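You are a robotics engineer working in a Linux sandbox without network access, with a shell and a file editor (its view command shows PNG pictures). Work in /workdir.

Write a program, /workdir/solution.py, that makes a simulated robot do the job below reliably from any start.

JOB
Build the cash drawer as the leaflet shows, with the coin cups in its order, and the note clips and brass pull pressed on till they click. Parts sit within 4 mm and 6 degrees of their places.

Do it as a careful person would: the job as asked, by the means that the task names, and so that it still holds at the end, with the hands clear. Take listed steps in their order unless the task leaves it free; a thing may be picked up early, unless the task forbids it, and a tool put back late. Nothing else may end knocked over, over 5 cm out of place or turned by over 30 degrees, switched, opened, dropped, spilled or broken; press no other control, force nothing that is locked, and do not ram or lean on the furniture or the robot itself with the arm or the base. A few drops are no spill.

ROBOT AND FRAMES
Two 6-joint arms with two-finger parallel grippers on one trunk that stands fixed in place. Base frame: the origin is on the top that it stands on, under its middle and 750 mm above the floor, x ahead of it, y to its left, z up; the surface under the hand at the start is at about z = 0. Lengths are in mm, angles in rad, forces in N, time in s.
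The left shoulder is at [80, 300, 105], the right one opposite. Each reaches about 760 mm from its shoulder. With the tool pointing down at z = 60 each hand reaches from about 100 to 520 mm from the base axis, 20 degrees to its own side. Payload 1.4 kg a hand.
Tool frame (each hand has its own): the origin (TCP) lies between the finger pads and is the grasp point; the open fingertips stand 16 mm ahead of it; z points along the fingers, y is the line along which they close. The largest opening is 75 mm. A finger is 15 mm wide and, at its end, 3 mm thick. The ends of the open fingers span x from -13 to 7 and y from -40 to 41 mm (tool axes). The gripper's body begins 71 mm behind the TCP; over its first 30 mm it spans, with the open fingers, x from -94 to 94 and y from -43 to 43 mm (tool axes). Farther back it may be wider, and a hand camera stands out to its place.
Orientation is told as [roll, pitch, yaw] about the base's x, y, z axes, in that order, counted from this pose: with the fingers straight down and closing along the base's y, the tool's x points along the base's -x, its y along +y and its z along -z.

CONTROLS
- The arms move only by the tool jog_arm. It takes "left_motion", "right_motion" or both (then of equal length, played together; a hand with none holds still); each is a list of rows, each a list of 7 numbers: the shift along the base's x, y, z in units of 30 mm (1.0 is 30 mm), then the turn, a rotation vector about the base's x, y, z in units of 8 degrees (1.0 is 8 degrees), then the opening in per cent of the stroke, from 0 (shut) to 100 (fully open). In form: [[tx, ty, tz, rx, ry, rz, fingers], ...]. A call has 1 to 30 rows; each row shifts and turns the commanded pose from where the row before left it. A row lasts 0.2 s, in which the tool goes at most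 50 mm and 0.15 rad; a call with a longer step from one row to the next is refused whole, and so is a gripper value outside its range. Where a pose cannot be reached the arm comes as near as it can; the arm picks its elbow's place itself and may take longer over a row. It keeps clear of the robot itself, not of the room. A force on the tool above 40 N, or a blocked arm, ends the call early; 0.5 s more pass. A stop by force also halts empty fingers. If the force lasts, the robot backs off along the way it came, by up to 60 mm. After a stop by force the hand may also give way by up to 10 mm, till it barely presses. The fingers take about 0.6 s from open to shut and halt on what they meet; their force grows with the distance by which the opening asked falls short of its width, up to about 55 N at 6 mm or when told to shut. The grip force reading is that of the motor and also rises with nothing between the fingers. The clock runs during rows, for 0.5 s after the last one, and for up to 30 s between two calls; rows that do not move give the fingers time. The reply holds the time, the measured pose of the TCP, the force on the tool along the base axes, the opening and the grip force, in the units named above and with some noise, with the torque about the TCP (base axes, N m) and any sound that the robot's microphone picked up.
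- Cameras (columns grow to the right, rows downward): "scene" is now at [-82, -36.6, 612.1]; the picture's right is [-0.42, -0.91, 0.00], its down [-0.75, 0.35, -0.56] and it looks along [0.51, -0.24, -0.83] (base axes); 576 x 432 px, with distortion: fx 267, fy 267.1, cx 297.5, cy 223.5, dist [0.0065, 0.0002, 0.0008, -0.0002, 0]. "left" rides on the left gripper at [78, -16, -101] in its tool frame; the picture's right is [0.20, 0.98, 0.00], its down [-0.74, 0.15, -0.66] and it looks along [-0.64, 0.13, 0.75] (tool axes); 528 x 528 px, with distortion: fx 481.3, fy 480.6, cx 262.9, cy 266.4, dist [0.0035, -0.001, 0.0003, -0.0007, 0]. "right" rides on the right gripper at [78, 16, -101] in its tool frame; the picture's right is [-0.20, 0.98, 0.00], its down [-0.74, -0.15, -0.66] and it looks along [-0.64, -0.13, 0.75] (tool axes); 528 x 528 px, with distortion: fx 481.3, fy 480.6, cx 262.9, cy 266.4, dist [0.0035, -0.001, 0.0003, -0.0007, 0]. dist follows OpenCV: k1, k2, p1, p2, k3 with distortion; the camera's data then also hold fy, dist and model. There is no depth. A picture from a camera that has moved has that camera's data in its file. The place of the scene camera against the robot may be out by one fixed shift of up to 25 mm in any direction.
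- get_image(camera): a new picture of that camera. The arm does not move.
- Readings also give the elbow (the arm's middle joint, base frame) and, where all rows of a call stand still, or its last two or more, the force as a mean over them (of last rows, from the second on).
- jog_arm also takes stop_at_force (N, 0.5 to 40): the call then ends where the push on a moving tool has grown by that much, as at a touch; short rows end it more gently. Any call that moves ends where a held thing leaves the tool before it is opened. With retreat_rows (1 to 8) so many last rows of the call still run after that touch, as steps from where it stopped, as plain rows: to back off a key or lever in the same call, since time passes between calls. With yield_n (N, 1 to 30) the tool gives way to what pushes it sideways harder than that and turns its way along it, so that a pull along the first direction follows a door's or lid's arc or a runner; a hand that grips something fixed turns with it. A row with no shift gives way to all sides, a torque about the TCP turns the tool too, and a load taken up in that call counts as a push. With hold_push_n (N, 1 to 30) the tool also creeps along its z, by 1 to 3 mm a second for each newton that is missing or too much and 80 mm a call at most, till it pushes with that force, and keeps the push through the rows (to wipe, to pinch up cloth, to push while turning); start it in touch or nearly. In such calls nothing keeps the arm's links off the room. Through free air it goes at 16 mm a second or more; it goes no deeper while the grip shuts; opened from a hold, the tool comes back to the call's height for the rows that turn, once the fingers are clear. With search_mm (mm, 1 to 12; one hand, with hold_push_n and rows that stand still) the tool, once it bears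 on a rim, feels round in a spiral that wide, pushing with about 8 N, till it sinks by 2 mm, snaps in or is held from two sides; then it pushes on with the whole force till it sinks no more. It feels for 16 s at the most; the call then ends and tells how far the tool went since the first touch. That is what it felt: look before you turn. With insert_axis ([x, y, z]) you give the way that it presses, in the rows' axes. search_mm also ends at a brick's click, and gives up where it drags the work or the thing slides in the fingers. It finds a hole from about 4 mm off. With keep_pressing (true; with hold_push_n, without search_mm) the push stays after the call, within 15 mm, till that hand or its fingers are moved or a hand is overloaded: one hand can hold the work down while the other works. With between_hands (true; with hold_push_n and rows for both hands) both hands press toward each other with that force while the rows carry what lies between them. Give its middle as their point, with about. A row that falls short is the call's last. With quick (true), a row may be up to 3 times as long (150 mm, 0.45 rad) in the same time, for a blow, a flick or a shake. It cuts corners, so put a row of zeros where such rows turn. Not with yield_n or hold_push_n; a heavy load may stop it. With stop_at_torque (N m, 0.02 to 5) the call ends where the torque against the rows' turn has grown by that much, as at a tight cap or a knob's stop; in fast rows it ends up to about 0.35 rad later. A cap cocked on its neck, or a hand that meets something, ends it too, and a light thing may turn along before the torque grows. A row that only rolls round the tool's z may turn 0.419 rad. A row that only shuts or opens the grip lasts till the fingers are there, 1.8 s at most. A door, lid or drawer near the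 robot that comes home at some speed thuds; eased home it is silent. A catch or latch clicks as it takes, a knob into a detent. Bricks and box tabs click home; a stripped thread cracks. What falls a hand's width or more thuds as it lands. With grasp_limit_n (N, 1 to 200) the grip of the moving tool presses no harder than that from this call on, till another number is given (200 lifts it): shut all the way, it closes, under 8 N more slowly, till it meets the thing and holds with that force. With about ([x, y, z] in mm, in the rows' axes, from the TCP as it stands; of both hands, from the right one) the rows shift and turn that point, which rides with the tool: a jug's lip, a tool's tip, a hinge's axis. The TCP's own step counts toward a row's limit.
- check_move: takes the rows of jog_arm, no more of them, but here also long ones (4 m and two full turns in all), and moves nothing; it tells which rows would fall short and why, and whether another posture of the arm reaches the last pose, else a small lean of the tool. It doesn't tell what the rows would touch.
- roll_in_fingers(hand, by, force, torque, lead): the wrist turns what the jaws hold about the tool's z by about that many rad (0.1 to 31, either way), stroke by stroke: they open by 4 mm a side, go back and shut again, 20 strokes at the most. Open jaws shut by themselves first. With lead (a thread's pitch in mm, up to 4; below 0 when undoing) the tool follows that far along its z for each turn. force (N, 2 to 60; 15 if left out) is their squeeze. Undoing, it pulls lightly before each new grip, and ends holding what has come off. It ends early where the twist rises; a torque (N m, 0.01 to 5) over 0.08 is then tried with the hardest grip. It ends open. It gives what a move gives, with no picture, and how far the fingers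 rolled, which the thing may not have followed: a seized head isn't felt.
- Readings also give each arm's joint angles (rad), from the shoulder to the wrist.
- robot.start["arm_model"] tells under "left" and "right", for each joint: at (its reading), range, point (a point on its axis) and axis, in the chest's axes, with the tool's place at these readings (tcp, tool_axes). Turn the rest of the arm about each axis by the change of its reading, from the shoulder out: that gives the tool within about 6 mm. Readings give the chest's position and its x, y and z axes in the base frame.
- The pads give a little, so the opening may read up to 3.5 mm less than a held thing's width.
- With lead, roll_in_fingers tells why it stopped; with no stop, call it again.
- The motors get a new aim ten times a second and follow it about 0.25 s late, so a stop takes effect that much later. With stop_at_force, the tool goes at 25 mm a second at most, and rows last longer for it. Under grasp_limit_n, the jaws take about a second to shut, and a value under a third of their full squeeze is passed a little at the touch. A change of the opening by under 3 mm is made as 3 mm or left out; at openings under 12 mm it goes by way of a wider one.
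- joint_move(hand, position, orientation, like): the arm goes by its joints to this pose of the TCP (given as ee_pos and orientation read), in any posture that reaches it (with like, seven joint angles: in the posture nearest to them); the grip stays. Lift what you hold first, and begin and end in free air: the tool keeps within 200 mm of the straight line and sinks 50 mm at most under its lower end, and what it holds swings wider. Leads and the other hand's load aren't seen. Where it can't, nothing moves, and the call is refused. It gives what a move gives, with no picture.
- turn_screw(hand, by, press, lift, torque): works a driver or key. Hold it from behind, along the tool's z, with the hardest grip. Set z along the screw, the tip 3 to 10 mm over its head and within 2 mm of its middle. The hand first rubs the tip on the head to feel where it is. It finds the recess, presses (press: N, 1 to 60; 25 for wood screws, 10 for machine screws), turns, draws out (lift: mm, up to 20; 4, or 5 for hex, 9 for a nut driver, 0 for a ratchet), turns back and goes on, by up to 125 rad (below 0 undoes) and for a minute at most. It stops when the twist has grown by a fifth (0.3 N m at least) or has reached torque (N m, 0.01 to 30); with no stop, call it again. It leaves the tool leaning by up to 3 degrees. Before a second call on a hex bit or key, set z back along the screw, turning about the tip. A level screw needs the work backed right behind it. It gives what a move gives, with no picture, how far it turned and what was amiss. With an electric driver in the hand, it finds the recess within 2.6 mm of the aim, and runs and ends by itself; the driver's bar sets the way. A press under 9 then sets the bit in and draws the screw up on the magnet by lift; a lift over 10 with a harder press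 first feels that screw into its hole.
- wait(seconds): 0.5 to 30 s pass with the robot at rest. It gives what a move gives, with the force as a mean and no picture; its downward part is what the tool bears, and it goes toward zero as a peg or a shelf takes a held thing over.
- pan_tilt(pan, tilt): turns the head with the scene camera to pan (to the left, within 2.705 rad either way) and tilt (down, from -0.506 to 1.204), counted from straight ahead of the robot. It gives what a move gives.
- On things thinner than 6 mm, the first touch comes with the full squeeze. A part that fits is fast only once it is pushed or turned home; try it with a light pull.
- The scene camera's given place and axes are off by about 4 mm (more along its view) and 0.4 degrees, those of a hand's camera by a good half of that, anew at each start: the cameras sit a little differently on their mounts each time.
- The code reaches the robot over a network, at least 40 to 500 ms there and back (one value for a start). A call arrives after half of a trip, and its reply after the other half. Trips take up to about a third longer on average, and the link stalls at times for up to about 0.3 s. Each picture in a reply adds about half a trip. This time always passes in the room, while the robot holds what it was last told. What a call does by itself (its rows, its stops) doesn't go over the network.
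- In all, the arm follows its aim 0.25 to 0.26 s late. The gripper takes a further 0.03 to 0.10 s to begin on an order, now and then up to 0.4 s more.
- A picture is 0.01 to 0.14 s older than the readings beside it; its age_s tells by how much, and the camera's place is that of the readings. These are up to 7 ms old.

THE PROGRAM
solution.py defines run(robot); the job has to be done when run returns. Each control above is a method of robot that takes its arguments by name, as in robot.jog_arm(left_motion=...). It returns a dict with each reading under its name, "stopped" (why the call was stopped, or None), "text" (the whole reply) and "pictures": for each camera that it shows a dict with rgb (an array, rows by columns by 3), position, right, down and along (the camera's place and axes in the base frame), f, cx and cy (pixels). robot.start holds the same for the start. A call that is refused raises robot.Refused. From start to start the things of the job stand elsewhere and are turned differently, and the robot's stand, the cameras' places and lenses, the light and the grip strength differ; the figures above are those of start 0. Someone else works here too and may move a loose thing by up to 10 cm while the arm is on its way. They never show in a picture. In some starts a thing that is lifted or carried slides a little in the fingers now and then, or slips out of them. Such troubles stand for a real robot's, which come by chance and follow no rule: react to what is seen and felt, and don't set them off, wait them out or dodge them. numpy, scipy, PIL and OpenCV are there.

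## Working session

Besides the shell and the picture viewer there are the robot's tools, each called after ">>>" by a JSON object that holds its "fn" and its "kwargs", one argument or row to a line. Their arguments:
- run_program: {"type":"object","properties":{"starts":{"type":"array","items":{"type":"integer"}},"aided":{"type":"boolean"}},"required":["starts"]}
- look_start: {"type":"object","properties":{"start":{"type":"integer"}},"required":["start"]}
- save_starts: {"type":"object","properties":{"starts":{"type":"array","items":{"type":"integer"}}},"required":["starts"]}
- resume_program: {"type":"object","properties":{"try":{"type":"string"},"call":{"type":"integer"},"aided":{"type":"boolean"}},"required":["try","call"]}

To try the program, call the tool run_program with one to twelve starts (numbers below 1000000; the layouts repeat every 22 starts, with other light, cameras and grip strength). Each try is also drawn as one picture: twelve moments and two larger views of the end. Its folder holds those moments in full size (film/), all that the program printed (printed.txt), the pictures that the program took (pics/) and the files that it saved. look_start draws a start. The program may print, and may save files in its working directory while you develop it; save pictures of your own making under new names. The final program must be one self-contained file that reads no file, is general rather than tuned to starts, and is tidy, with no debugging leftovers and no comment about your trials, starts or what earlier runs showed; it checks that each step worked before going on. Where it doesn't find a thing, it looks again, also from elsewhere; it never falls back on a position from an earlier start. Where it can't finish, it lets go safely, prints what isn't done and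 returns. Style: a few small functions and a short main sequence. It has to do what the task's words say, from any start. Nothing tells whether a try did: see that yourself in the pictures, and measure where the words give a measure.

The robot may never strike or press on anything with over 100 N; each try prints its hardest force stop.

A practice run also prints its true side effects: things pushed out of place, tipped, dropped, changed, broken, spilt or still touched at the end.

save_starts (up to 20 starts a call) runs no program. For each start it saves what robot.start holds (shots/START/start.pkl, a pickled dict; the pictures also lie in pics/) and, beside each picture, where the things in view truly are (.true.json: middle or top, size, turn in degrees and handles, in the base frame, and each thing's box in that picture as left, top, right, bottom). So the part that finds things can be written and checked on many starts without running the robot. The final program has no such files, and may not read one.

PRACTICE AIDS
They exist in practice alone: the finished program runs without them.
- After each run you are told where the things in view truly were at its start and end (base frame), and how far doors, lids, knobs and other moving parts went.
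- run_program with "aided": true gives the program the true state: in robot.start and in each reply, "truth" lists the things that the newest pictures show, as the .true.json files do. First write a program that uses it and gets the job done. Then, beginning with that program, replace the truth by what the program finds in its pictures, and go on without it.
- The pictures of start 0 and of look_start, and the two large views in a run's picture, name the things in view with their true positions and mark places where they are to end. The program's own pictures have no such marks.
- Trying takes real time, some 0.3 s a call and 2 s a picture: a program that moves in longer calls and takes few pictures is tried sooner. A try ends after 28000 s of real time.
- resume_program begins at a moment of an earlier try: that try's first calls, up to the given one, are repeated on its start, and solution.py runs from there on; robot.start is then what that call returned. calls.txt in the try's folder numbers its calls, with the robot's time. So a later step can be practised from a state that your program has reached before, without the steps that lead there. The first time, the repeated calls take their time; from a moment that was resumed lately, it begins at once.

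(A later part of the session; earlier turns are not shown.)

```bash
cd /workdir && cat src/c_arm.py src/d_vision.py
```

```text
# ---------------------------------------------------------------- the filter

class Filter:
    """Kalman filter over small corrections to all poses and calibrations."""

    SIZE = 192

    def __init__(self):
        self.x, self.cov, self.used = np.zeros(self.SIZE), np.zeros((self.SIZE, self.SIZE)), 0

    def add(self, sigma):
        slots = slice(self.used, self.used + len(sigma))
        self.used = slots.stop
        self.reset(slots, np.diag(np.square(sigma)))
        return slots

    def reset(self, slots, cov):
        self.x[slots] = self.cov[slots] = self.cov[:, slots] = 0
        self.cov[slots, slots] = cov

    def observe(self, slope, error, sigma):
        """Takes in that a quantity, which depends on the state by `slope`, is `error` more than was thought."""
        link = self.cov @ slope
        gain = link / (slope @ link + sigma ** 2)
        self.x, self.cov = self.x + gain * error, self.cov - np.outer(gain, link)

    def fade(self, slots, keep, sigma):
        """Lets a passing error forget its past."""
        self.x[slots] *= keep
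        self.cov[slots] *= keep
        self.cov[:, slots] *= keep
        self.cov[slots, slots] += np.eye(slots.stop - slots.start) * sigma ** 2 * (1 - keep ** 2)


def spread(sigma, about=np.eye(4)):
    """Covariance of a pose from doubts (mm, degrees) along the axes of a frame that rides on it."""
    A = adjoint(about) * np.r_[sigma[:3], np.radians(sigma[3:])]
    return A @ A.T


class Node:
    """An estimated pose, in the world or on a parent."""

    def __init__(self, kalman):
        self.kalman, self.slots = kalman, kalman.add(np.zeros(6))
        self.base, self.parent = np.eye(4), None

    def put(self, local, cov, parent=None):
        self.base, self.parent = local, parent
        self.kalman.reset(self.slots, cov)
        return self

    def doubt(self, cov):
        self.kalman.cov[self.slots, self.slots] += cov

    @property
    def local(self):
        return self.base @ from_twist(self.kalman.x[self.slots])

    @property
    def pose(self):
        return self.parent.pose @ self.local if self.parent else self.local

    def jacobian(self):
        J = adjoint(inv(self.local)) @ self.parent.jacobian() if self.parent else np.zeros((6, Filter.SIZE))
        J[:, self.slots] += np.eye(6)
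        return J


# ---------------------------------------------------------------- the arms

JOINTS = [0, 1, 3, 4, 5, 6]
STIFFNESS = np.array([80, 80, 80, 10, 10, 10]) * 1000.0
PLAY = 0.0025
ORIGIN = SimpleNamespace(pose=np.eye(4))


def picture_pose(picture):
    u, _, v = np.linalg.svd(np.array([picture[key] for key in ('right', 'down', 'along')], float).T)
    T = pose(*picture['position'])
    T[:3, :3] = u @ v
    return T


class Arm:
    """Kinematics, calibration and motion of one arm. `q` is read, `command` is what was asked."""

    def __init__(self, robot, side, kalman):
        self.robot, self.side, self.kalman = robot, side, kalman
        model, chest = robot.start['arm_model'][side], np.array(robot.start['chest position'])
        self.home, self.limits, axes, points = (np.array(model[key])[JOINTS] for key in ('at', 'range', 'axis', 'point'))
        self.limits[2, 0] = 0.45  # a straighter elbow loses control of the reach
        self.axes, self.points = axes / norm(axes)[:, None], points + chest
        self.screws = np.zeros((6, 4, 4))
        for screw, axis, point in zip(self.screws, self.axes, self.points):
            screw[:3] = np.c_[skew(axis), np.cross(point, axis)]
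        self.tool = pose(*(model['tcp'] + chest))
        self.tool[:3, :3] = Rotation.from_matrix(np.transpose(model['tool_axes'])).as_matrix()
        self.usual = np.array([0, 0.3, 1.5, 1.25, 1.57, 0])
        self.shift, self.offset, self.scale, self.play = (kalman.add(np.zeros(n)) for n in (3, 6, 6, 6))
        self.forget()
        self.lags, self.sense = np.array([[0] * 6, [4, 14, 11, 11, 11, 10], [-5, -20, -16, -11, -11, -11]]) / 1000, np.zeros(6, int)
        self.q, self.load, self.other, self.clicks = self.home, None, None, 0
        self.read(robot.start)
        self.command, self.grip = self.q, min(100, self.width / 0.75)
        self.mount = inv(self.forward(self.q, raw=True)) @ picture_pose(robot.start['pictures'][side])
        self.camera = Node(kalman).put(self.mount, spread([1.5, 1.5, 2, 0.25, 0.25, 0.25]), self)

    def forget(self):
        """Starts the calibration afresh: the joints may be out by degrees, yet the tool by millimetres only."""
        link = np.eye(21)
        link[:3, 3:9] = -self.rates(self.usual, raw=True)[1][:3]
        link *= [7, 7, 6, 0.02, 0.02, 0.03, 0.06, 0.05, 0.05, 0.004, 0.012, 0.008, 0.008, 0.004, 0.004] + [PLAY] * 6
        self.kalman.reset(slice(self.shift.start, self.play.stop), link @ link.T)

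    def chain(self, q, raw=False):
        """Tool poses, joint axes and points on them; with the calibration unless raw."""
        x = self.kalman.x * (not raw)
        turn = q + x[self.offset] + x[self.play] + x[self.scale] * (q - self.usual) - self.home
        T, axes, points = pose(*x[self.shift]), [], []
        for j, screw in enumerate(self.screws):
            angle = turn[..., j, None, None]
            T = T @ (np.eye(4) + np.sin(angle) * screw + (1 - np.cos(angle)) * (screw @ screw))
            axes.append(T[..., :3, :3] @ self.axes[j])
            points.append(T[..., :3, :3] @ self.points[j] + T[..., :3, 3])
        return T @ self.tool, np.stack(axes, -2), np.stack(points, -2)

    def forward(self, q, raw=False):
        return self.chain(q, raw)[0]

    def rates(self, q, raw=False):
        """Tool poses, and the tool's speed and spin for each joint."""
        T, axes, points = self.chain(q, raw)
        return T, np.concatenate([np.cross(axes, T[..., None, :3, 3] - points), axes], -1).swapaxes(-1, -2)

    @property
    def pose(self):
        return self.forward(self.q)

    def jacobian(self):
        T, rates = self.rates(self.q)
        J = np.zeros((6, Filter.SIZE))
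        J[:3, self.shift] = np.eye(3)
        J[:, self.offset] = J[:, self.play] = rates
        J[:, self.scale] = rates * (self.q - self.usual)
        return np.kron(np.eye(2), T[:3, :3].T) @ J

    def first_guess(self, T):
        q = np.broadcast_to(self.usual, T.shape[:-2] + (6,)).copy()
        wrist = T[..., :3, 3] - 165 * T[..., :3, 2] - self.points[0]
        q[..., 0] = np.arctan2(wrist[..., 1], wrist[..., 0]) * self.axes[0, 2]
        R = inv(self.forward(q)) @ T
        twist = np.arctan2(R[..., 1, 0] - R[..., 0, 1], R[..., 0, 0] + R[..., 1, 1])
        q[..., 5] = twist * (self.axes[5] @ self.tool[:3, 2])
        return q

    def solve(self, T, q=None, margin=0.025, lever=200, raw=False):
        """Joint angles nearest to tool poses, and the miss in mm; a radian counts as `lever` mm."""
        q = self.first_guess(T) if q is None else np.broadcast_to(q, T.shape[:-2] + (6,))
        low, high = self.limits[:, 0] + margin, self.limits[:, 1] - margin
        for _ in range(16):
            now, J = self.rates(q, raw)
            turn = np.cross(now[..., :3, :3], T[..., :3, :3], axis=-2).sum(-1) / 2
            error = np.concatenate([T[..., :3, 3] - now[..., :3, 3], turn * lever], -1)[..., None]
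            J[..., 3:, :] *= lever
            free = np.ones(q.shape, bool)
            for _ in range(2):
                A = (J * free[..., None, :]).swapaxes(-1, -2)
                step = np.linalg.solve(A @ A.swapaxes(-1, -2) + np.eye(6) * lever ** 2 / 400, A @ error)[..., 0]
                free &= ~((q >= high) & (step > 0) | (q <= low) & (step < 0))
            q = np.clip(q + step / np.maximum(1, np.abs(step).max(-1, keepdims=True) / 0.45), low, high)
            if np.abs(step).max() < 1e-4:
                break
        miss = self.forward(q, raw) - T
        return q, np.sqrt((miss[..., :3, 3] ** 2).sum(-1) + (miss[..., :3, :3] ** 2).sum((-1, -2)) * lever ** 2 / 2)

    def read(self, reply):
        told = pose(*reply[self.side + '_ee_pos'], *np.degrees(reply[self.side + '_orientation'])) @ TOOL_DOWN
        q = self.solve(told, np.array(reply[self.side + '_joint angles'])[JOINTS], margin=-0.2, raw=True)[0]
        self.kalman.fade(self.play, np.exp(-np.abs(q - self.q).sum() / 1.2), PLAY)
        self.q, self.width = q, reply[self.side + '_grip_width']
        self.force = np.array(reply[self.side + '_wrist_force'])

    def send(self, commands, **options):
        """Plays joint commands as rows, and counts the clicks heard."""
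        for first in range(0, len(commands), 30):
            batch = np.clip(commands[first:first + 30], *self.limits.T)
            T = self.forward(np.vstack([self.command, batch]), raw=True)
            turns = Rotation.from_matrix(T[1:, :3, :3] @ T[:-1, :3, :3].swapaxes(1, 2)).as_rotvec(degrees=True)
            rows = np.c_[np.diff(T[:, :3, 3], axis=0) / 30, turns / 8, np.full(len(batch), self.grip)]
            reply = self.robot.jog_arm(**{self.side + '_motion': rows.tolist()}, **options)
            self.read(reply)
            self.other.read(reply)
            self.command, self.clicks = batch[-1], self.clicks + any(word in reply['text'] for word in ('click', 'snap'))
            if reply['stopped']:
                self.command = self.q
                raise Trouble(f'the {self.side} arm was stopped: {reply["stopped"]}')

    def follow(self, way, speed=40, force=np.zeros(3), still=1, free=False):
        """Moves through joint angles, at most `speed` mm a row, leading each joint by its lag.

        A move that is `free` of all touch has to arrive, and teaches the lags.
        """
        way = np.vstack([self.q, way])
        way = way[np.r_[True, norm(np.diff(way, axis=0))[:-1] > 0.002, True]]
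        way = np.delete(way, -2, 0) if len(way) > 2 and norm(way[-1] - way[-2]) < 0.002 else way
        T = self.forward(way)
        steps = np.diff(way, axis=0)
        rows = np.maximum(norm(np.diff(T[:, :3, 3], axis=0)) / speed, norm(steps) / min(0.1, speed / 300))
        clock = np.r_[0, np.cumsum(rows + 1e-9)]
        count = int(clock[-1]) + 2
        share = np.arange(1, count + 1) / count
        ease = min(1.0, 2.5 / count) / (2 * np.pi)
        times = (share - ease * np.sin(2 * np.pi * share)) * clock[-1]
        path = np.array([np.interp(times, clock, angles) for angles in way.T]).T
        commands, force = [], force + [0, 0, self.load.kind.weight if self.load else 0]
        for q, step in zip(path, steps[np.clip(np.searchsorted(clock, times) - 1, 0, len(steps) - 1)]):
            self.sense = np.sign(step).astype(int) * (np.ptp(way, axis=0) > 0.002)
            commands.append(q + self.lag(self.sense) + self.rates(q)[1][:3].T @ force / STIFFNESS)
        self.send(self.evened(commands + commands[-1:] * still))
        if free:
            miss = way[-1] - self.q
            if np.abs(miss).max() > 0.08:
                raise Trouble(f'the {self.side} arm was held back')
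            self.lags[self.sense, range(6)] += 0.2 * np.clip(miss, -0.012, 0.012) * (steps[-3:].sum(0) * self.sense > 0.005)

    def push(self, force=0):
        """Bears down with a force from where the tool is; with none, it eases off."""
        self.follow([self.q], force=np.array([0, 0, -force]), still=2)

    def lag(self, sense):
        """How far each joint trails its command when it turns this way."""
        return self.lags[sense, range(6)]

    def evened(self, commands):
        """Splits steps that are too long for a row."""
        out = [self.command]
        for q in commands:
            shift = norm(np.diff(self.forward(np.array([out[-1], q]), raw=True)[:, :3, 3], axis=0))[0]
            turn = norm(self.rates(q, raw=True)[1][3:] @ (q - out[-1]))
            out += list(np.linspace(out[-1], q, int(max(shift / 45, turn / 0.135)) + 2)[1:])
        return np.array(out[1:])

    def line(self, T, speed=20, **options):
        """Moves the tool straight to a pose, or as near as the joints allow."""
        start = self.pose
        shift, turn = T[:3, 3] - start[:3, 3], to_twist(inv(start) @ T)[3:]
        share = np.linspace(0, 1, int(max(norm(shift) / 12, norm(turn) / 0.1)) + 2)[1:, None]
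        poses = start @ from_twist(share * np.r_[0, 0, 0, turn])
        poses[:, :3, 3] += share * shift
        self.follow(self.solve(poses, self.q, margin=0.012, lever=100)[0], speed, **options)

    def settle(self, T, within=1.5, tries=3):
        """Nudges the joints till the tool reads as at the pose."""
        goal = self.solve(T, self.q, margin=0.012, lever=100)[0]
        for _ in range(tries):
            error = np.clip(goal - self.q, -0.04, 0.04)
            if norm(self.rates(self.q)[1] @ error * [1, 1, 0.6, 100, 100, 100]) < within:
                return
            sense = np.sign(error).astype(int) * (np.abs(error) > 0.002)
            lead = np.where(sense == self.sense, np.clip(self.command - self.q, -0.04, 0.04), self.lag(sense))
            command = np.where(sense, self.q + 0.8 * error + lead, self.command)
            self.sense = np.where(sense, sense, self.sense)
            self.send(self.evened([(self.command + command) / 2, command]))

    def open(self, width):
        """Sets the opening in mm and waits for the fingers."""
        self.grip = float(np.clip(width / 0.75, 0, 100))
        self.send([self.command] * 3)

    def links(self, q):
        """Shoulder, elbow, the forearm's end and the wrist."""
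        return self.chain(q)[2][..., 1:5, :]

    def solids(self):
        """The arm as it stands, as (node, shape) pairs."""
        joints = self.links(self.q)
        rods = [rod(a - (b - a) * 30 / norm(b - a), b + (b - a) * 30 / norm(b - a), 45) for a, b in zip(joints, joints[1:])]
        foot = rod(self.points[0] * [1, 1, 0], self.points[0] + [0, 0, 80], 55)
        return [(ORIGIN, Shape(rods + [foot])), (self, HAND), (self, finger_shape(round(self.width), 1.5))]


# ---------------------------------------------------------------- pictures

DIRECTIONS = 12
LOG_COLOUR = np.array([[0.33, 0.33, 0.33], [1, 0, -1], [0.7, -1.4, 0.7]], np.float32)


class Outline(SimpleNamespace):
    """Pieces of visible edges: points and runs in the camera's frame, pixels, normals, weights."""


class View:
    """An undistorted picture. `scene` lists what is in it, as (node, shape) pairs."""

    def __init__(self, picture, camera, scene):
        self.camera, self.scene, self.maps = camera, scene, {}
        self.focal = np.array([picture['f'], picture.get('fy', picture['f'])])
        self.centre = np.array([picture['cx'], picture['cy']])
        self.size = np.array(picture['rgb'].shape[1::-1])
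        K = np.c_[np.r_[np.diag(self.focal), [[0, 0]]], np.r_[self.centre, 1]]
        grid = cv2.initUndistortRectifyMap(K, np.array(picture.get('dist', np.zeros(5))), None, K, self.size, cv2.CV_32FC1)
        self.rgb = cv2.remap(picture['rgb'], *grid, cv2.INTER_CUBIC, borderMode=cv2.BORDER_REPLICATE)
        self.colour = np.log(self.rgb.astype(np.float32) + 20) @ LOG_COLOUR.T
        self.open = np.ones(self.size[::-1], np.uint8)

    def pixels(self, points):
        return points[..., :2] / np.maximum(points[..., 2:], 5) * self.focal + self.centre

    def project(self, points):
        return self.pixels(apply(inv(self.camera.pose), points))

    def rays(self, pixels):
        return np.c_[(pixels - self.centre) / self.focal, np.ones(len(pixels))]

    def on_level(self, pixels, z):
        """Where the rays of pixels meet a height."""
        T = self.camera.pose
        rays = self.rays(pixels) @ T[:3, :3].T
        return T[:3, 3] + rays * (z - T[2, 3]) / np.minimum(rays[:, 2:], -1e-3)

    def lookup(self, image, pixels):
        """Values of an image at pixels, zero outside it."""
        u, v = np.moveaxis(np.rint(pixels).astype(int), -1, 0)
        inside = (u >= 0) & (v >= 0) & (u < self.size[0]) & (v < self.size[1])
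        return image[v * inside, u * inside] * inside

    def paint(self, image, shape, T, value):
        for corners in shape.solids:
            points = apply(inv(self.camera.pose) @ T, corners)
            ahead, behind = points[points[:, 2] > 20][:, None], points[points[:, 2] <= 20]
            cuts = ahead + (behind - ahead) * (ahead[..., 2:] - 20) / (ahead[..., 2:] - behind[:, 2:])
            if len(ahead):
                pixels = self.pixels(np.r_[ahead[:, 0], cuts.reshape(-1, 3)])
                cv2.fillConvexPoly(image, cv2.convexHull(np.rint(pixels).astype(np.int32)), value)
        return image

    def cast(self, placed, pixels):
        """Depth, normal and index of the nearest of (shape, pose) pairs under each pixel."""
        rays = self.rays(pixels)
        depth, normal, index = np.full(len(rays), 1e5), np.zeros((len(rays), 3)), np.full(len(rays), -1)
        for k, (shape, T) in enumerate(placed):
            for corners, planes in zip(shape.solids, shape.planes):
                points = apply(T, corners)
                if points[:, 2].max() < 5:
                    continue
                drawn = self.pixels(points)
                near = np.nonzero(((pixels >= drawn.min(0)) & (pixels <= drawn.max(0))).all(1) | (points[:, 2].min() < 5))[0]
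                if not len(near):
                    continue
                normals = planes[:, :3] @ T[:3, :3].T
                slope = rays[near] @ normals.T + 1e-12
                meet = (normals @ T[:3, 3] - planes[:, 3]) / slope
                entries = np.where(slope < 0, meet, -1e9)
                entry = entries.max(1)
                hit = (entry > 0) & (entry < np.where(slope < 0, 1e9, meet).min(1)) & (entry < depth[near])
                depth[near[hit]], normal[near[hit]], index[near[hit]] = entry[hit], normals[entries.argmax(1)[hit]], k
        return depth, normal, index

    def outline(self, bodies, piece=10, beyond=0):
        """The edges of bodies that should show; `beyond` widens the picture and sees through the robot."""
        to_camera = inv(self.camera.pose)
        scene = [(body, body.shape) for body in bodies]
        scene += [(node, shape) for node, shape in self.scene
                  if node not in bodies and (node.known if isinstance(node, Body) else not beyond)]
        placed = [(shape, to_camera @ node.pose) for node, shape in scene]
        columns = []
        for k, (shape, T) in enumerate(placed[:len(bodies)]):
            points, runs, edge = shape.edge_pieces(piece * np.median(norm(apply(T, shape.corners))) / self.focal[0])
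            columns.append((points, apply(T, points), runs @ T[:3, :3].T, edge, np.full(len(edge), k), edge >= shape.solid_edges))
        local, points, runs, edge, body, drawn = (np.concatenate(column) for column in zip(*columns))
        pixels = self.pixels(points)
        along = self.pixels(points + runs) - pixels
        keep = (points[:, 2] > 20) & (norm(along) > 0.8)
        keep &= ((pixels > 2 - beyond) & (pixels < self.size - 3 + beyond)).all(1) if beyond else self.lookup(self.open, pixels) > 0
        keep = np.nonzero(keep)[0]
        across = along[keep, ::-1] * [1, -1] / norm(along[keep])[:, None]
        probes = (pixels[keep] + np.array([0, -0.7, 0.7, -3, 3])[:, None, None] * across).reshape(-1, 2)
        depth, normal, index = self.cast(placed, probes)
        hits, normal = (self.rays(probes) * depth[:, None]).reshape(5, -1, 3), normal.reshape(5, -1, 3)
        index = index.reshape(5, -1)

        def differ(a, b):
            bent = ((normal[a] * normal[b]).sum(1) < 0.85) | (np.abs(((hits[a] - hits[b]) * normal[a]).sum(1)) > 1.2)
            return (index[a] != index[b]) | (index[a] >= 0) & bent
        shows = (hits[0, :, 2] > points[keep, 2] - 0.5) & (differ(1, 2) | drawn[keep]) & (index[1:3] == body[keep]).any(0)
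        shows = np.nonzero(shows)[0]
        shows = shows[np.unique(np.c_[pixels[keep] / 2, np.abs(across[:, 0]) * 3][shows].round(), axis=0, return_index=True)[1]]
        weight = np.minimum(1, norm(along[keep]) * 2 / piece) * np.where(differ(1, 3) | differ(2, 4), 0.3, 1)
        keep = keep[shows]
        return Outline(local=local[keep], points=points[keep], runs=runs[keep], pixels=pixels[keep], along=along[keep],
                       across=across[shows], weight=weight[shows], edge=edge[keep], body=body[keep])

    def edges_near(self, outline, reach):
        """Offsets and strengths of the four clearest picture edges across each piece."""
        steps = np.arange(-reach - 1.5, reach + 1.51, 0.5)
        grid = (outline.pixels[:, None, None] + steps[:, None, None] * outline.across[:, None, None]
                + np.linspace(-0.8, 0.8, 5)[:, None] * outline.along[:, None, None]).astype(np.float32)
        flat = grid.reshape(len(grid), -1, 2)
        colour = cv2.remap(self.colour, flat, None, cv2.INTER_LINEAR).reshape(*grid.shape[:3], 3).mean(2)
        usable = cv2.remap(self.open, flat, None, cv2.INTER_NEAREST).reshape(grid.shape[:3]).min(2)
        change = norm(colour[:, 4:] - colour[:, :-4]) * usable[:, 2:-2]
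        a, b, c = change[:, :-2], change[:, 1:-1], change[:, 2:]
        strength = np.where((b > a) & (b >= c) & (a > 0) & (c > 0), b, 0)
        offset = steps[3:-3] + 0.25 * (a - c) / np.minimum(a - 2 * b + c, -1e-9) * (strength > 0)
        best = np.argsort(-strength, axis=1)[:, :4]
        return np.take_along_axis(offset, best, 1), np.take_along_axis(strength, best, 1)

    def edge_maps(self, blur):
        """Edge strength by direction, spread over `blur` pixels and near zero on average."""
        if None not in self.maps:
            smooth = cv2.GaussianBlur(self.colour, (0, 0), 0.8)
            dx, dy = cv2.Sobel(smooth, -1, 1, 0, ksize=1), cv2.Sobel(smooth, -1, 0, 1, ksize=1)
            y, x = np.mgrid[-5:6, -5:6]
            maps = []
            for angle in np.arange(DIRECTIONS) * np.pi / DIRECTIONS:
                c, s = float(np.cos(angle)), float(np.sin(angle))
                kernel = np.exp(-((x * c + y * s) / 0.6) ** 2 / 2 - ((y * c - x * s) / 3) ** 2 / 2)
                maps.append(cv2.transform(cv2.filter2D(dx * c + dy * s, -1, kernel / kernel.sum()) ** 2, np.ones((1, 3))))
            maps = np.array(maps)
            self.maps[None] = maps / (maps + 0.005) * (maps / (maps.max(0) + 1e-9)) ** 3 * self.open
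        if blur not in self.maps:
            usable, window, maps = self.open.astype(np.float32), (20 + 6 * blur,) * 2, []
            for strength in self.maps[None]:
                strength = cv2.GaussianBlur(cv2.dilate(strength, np.ones((blur // 2 * 2 + 1,) * 2)), (0, 0), blur * 0.6)
                maps.append((strength - 0.7 * cv2.blur(strength * usable, window) / (cv2.blur(usable, window) + 1e-3)) * usable)
            self.maps[blur] = np.pad(maps, ((0, 0), (1, 1), (1, 1)))
        return self.maps[blur]

    def edge_score(self, outline, moves, blur):
        """How well an outline lies on picture edges after each of some moves in the camera's frame."""
        maps, count, scores = self.edge_maps(blur), len(outline.points), []
        ends = np.r_[outline.points, outline.points + outline.runs]
        ends = np.c_[ends, np.ones(2 * count)].T.astype(np.float32)
        lens = np.c_[np.r_[np.diag(self.focal), [[0, 0]]], np.r_[self.centre, 1], np.zeros(3)]
        for first in range(0, len(moves), 400):
            u, v, depth = ((lens @ moves[first:first + 400]).astype(np.float32) @ ends).swapaxes(0, 1)
            u, v = u / np.maximum(depth, 5), v / np.maximum(depth, 5)
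            angle = np.arctan2(u[:, count:] - u[:, :count], v[:, :count] - v[:, count:])
            rows = np.clip(v[:, :count] + 1.5, 0, self.size[1] + 1).astype(int)
            columns = np.clip(u[:, :count] + 1.5, 0, self.size[0] + 1).astype(int)
            scores.append(maps[np.rint(angle * (DIRECTIONS / np.pi)).astype(int) % DIRECTIONS, rows, columns] @ outline.weight)
        return np.concatenate(scores)

    def relative(self, body):
        """A body's pose in the camera's frame, and how its twist there depends on the filter's state."""
        T = inv(self.camera.pose) @ body.pose
        return T, adjoint(T) @ body.jacobian() - self.camera.jacobian()

    def slopes(self, outline):
        """Pixels across each piece for each part of a twist in the camera's frame."""
        scaled = outline.across * self.focal / outline.points[:, 2:]
        slope = np.c_[scaled, -(scaled * outline.points[:, :2]).sum(1) / outline.points[:, 2]]
        return np.c_[slope, np.cross(outline.points, slope)]


def anneal(score, size, blurs, first=3000, keep=40, children=25):
    """Maximises score(samples of a unit normal, blur), from coarse to fine."""
    random = np.random.default_rng(0)
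    samples, step = np.r_[np.zeros((1, size)), random.normal(size=(first, size))], 0.35
    for blur in blurs:
        best = samples[np.argsort(-score(samples, blur))[:keep]]
        jumps = random.normal(size=(keep, children, size)) * random.uniform(0.2, 1.3, (keep, children, 1)) * step
        samples, step = np.r_[best, (best[:, None] + jumps).reshape(-1, size)], step * 0.72
    return samples[score(samples, blurs[-1]).argmax()]


def coarse_state(view, bodies):
    """The filter state that best lays the bodies, taken as one, on the picture's edges."""
    kalman = view.camera.kalman
    outline = view.outline(bodies, piece=14, beyond=40)
    if len(outline.points) < 6:
        return kalman.x
    T, J = view.relative(bodies[np.bincount(outline.body, outline.weight).argmax()])
    cov, slopes = J @ kalman.cov @ J.T, view.slopes(outline)
    doubt = np.sqrt(np.percentile(((slopes @ cov) * slopes).sum(1), 75))
    if doubt < 2:
        return kalman.x
    pivot = pose(*outline.points.mean(0))
    J = adjoint(inv(pivot)) @ J
    root = np.linalg.cholesky(J @ kalman.cov @ J.T + np.eye(6) * 1e-10)

    def score(samples, blur):
        moves = pivot @ from_twist(samples @ root.T) @ inv(pivot)
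        return view.edge_score(outline, moves, blur) - 0.25 * (samples ** 2).sum(1)
    best = anneal(score, 6, [blur for blur in (10, 10, 6, 6, 4, 4, 2, 2, 1, 1) if blur < doubt], int(min(4000, doubt * 200)))
    return kalman.x + kalman.cov @ J.T @ np.linalg.solve(root.T, best)


def fit(view, bodies, least=0.4, roughness=0.2):
    """Corrects the filter by the edges of bodies. Returns each body's share of edges found and edges due.

    The correction is kept only if the share of all is at least `least`.
    """
    kalman = view.camera.kalman
    prior, support = kalman.x, {body: (0, 0) for body in bodies}
    kalman.x = coarse_state(view, bodies)
    for reach, gate in (6, 2.5), (4, 1.4), (3, 0.8):
        outline = view.outline(bodies)
        if outline.weight.sum() < 3:
            kalman.x = prior
            return support
        offsets, strengths = view.edges_near(outline, reach)
        strengths = strengths ** 2 / (strengths ** 2 + 0.06 ** 2) * np.sqrt(strengths / (strengths.max(1, keepdims=True) + 1e-9))
        shown, member = np.unique(outline.body, return_inverse=True)
        J = np.vstack([view.relative(bodies[k])[1] for k in shown])
        H = (np.eye(len(shown))[member][:, :, None] * view.slopes(outline)[:, None]).reshape(len(member), -1)
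        _, edge, count = np.unique(outline.edge * 100 + member, return_inverse=True, return_counts=True)
        variance = gate ** 2 + np.minimum(count[edge], 8) * (roughness * view.focal[0] / outline.points[:, 2]) ** 2
        cov, start, step = J @ kalman.cov @ J.T, J @ (kalman.x - prior), np.zeros(len(J))
        for width in np.linspace(1.5, 1, 6) * gate:
            odds = strengths * np.exp(-0.5 * ((offsets - (H @ step)[:, None]) / width) ** 2)
            found = odds.sum(1) / (odds.sum(1) + 0.15)
            weighted = H.T * found * outline.weight / variance
            gain = np.linalg.inv(np.eye(len(J)) + weighted @ H @ cov)
            pull = gain @ weighted @ ((odds * offsets).sum(1) / (odds.sum(1) + 1e-9) + H @ start)
            step = cov @ pull - start
        kalman.x = prior + kalman.cov @ J.T @ pull
    for k, body in enumerate(bodies):
        weight = outline.weight * (outline.body == k)
        support[body] = (weight @ found / max(weight.sum(), 1e-9), weight.sum())
    if overall(support)[0] < least:
        kalman.x = prior
    else:
        link = kalman.cov @ J.T
        shrink = link @ gain @ weighted @ H @ link.T
        kalman.cov = kalman.cov - (shrink + shrink.T) / 2
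    return support


def overall(support):
    """The share of edges found and the edges due, over all bodies of a fit."""
    shares, weights = np.transpose(list(support.values()))
    return shares @ weights / max(weights.sum(), 1e-9), weights.sum()
```

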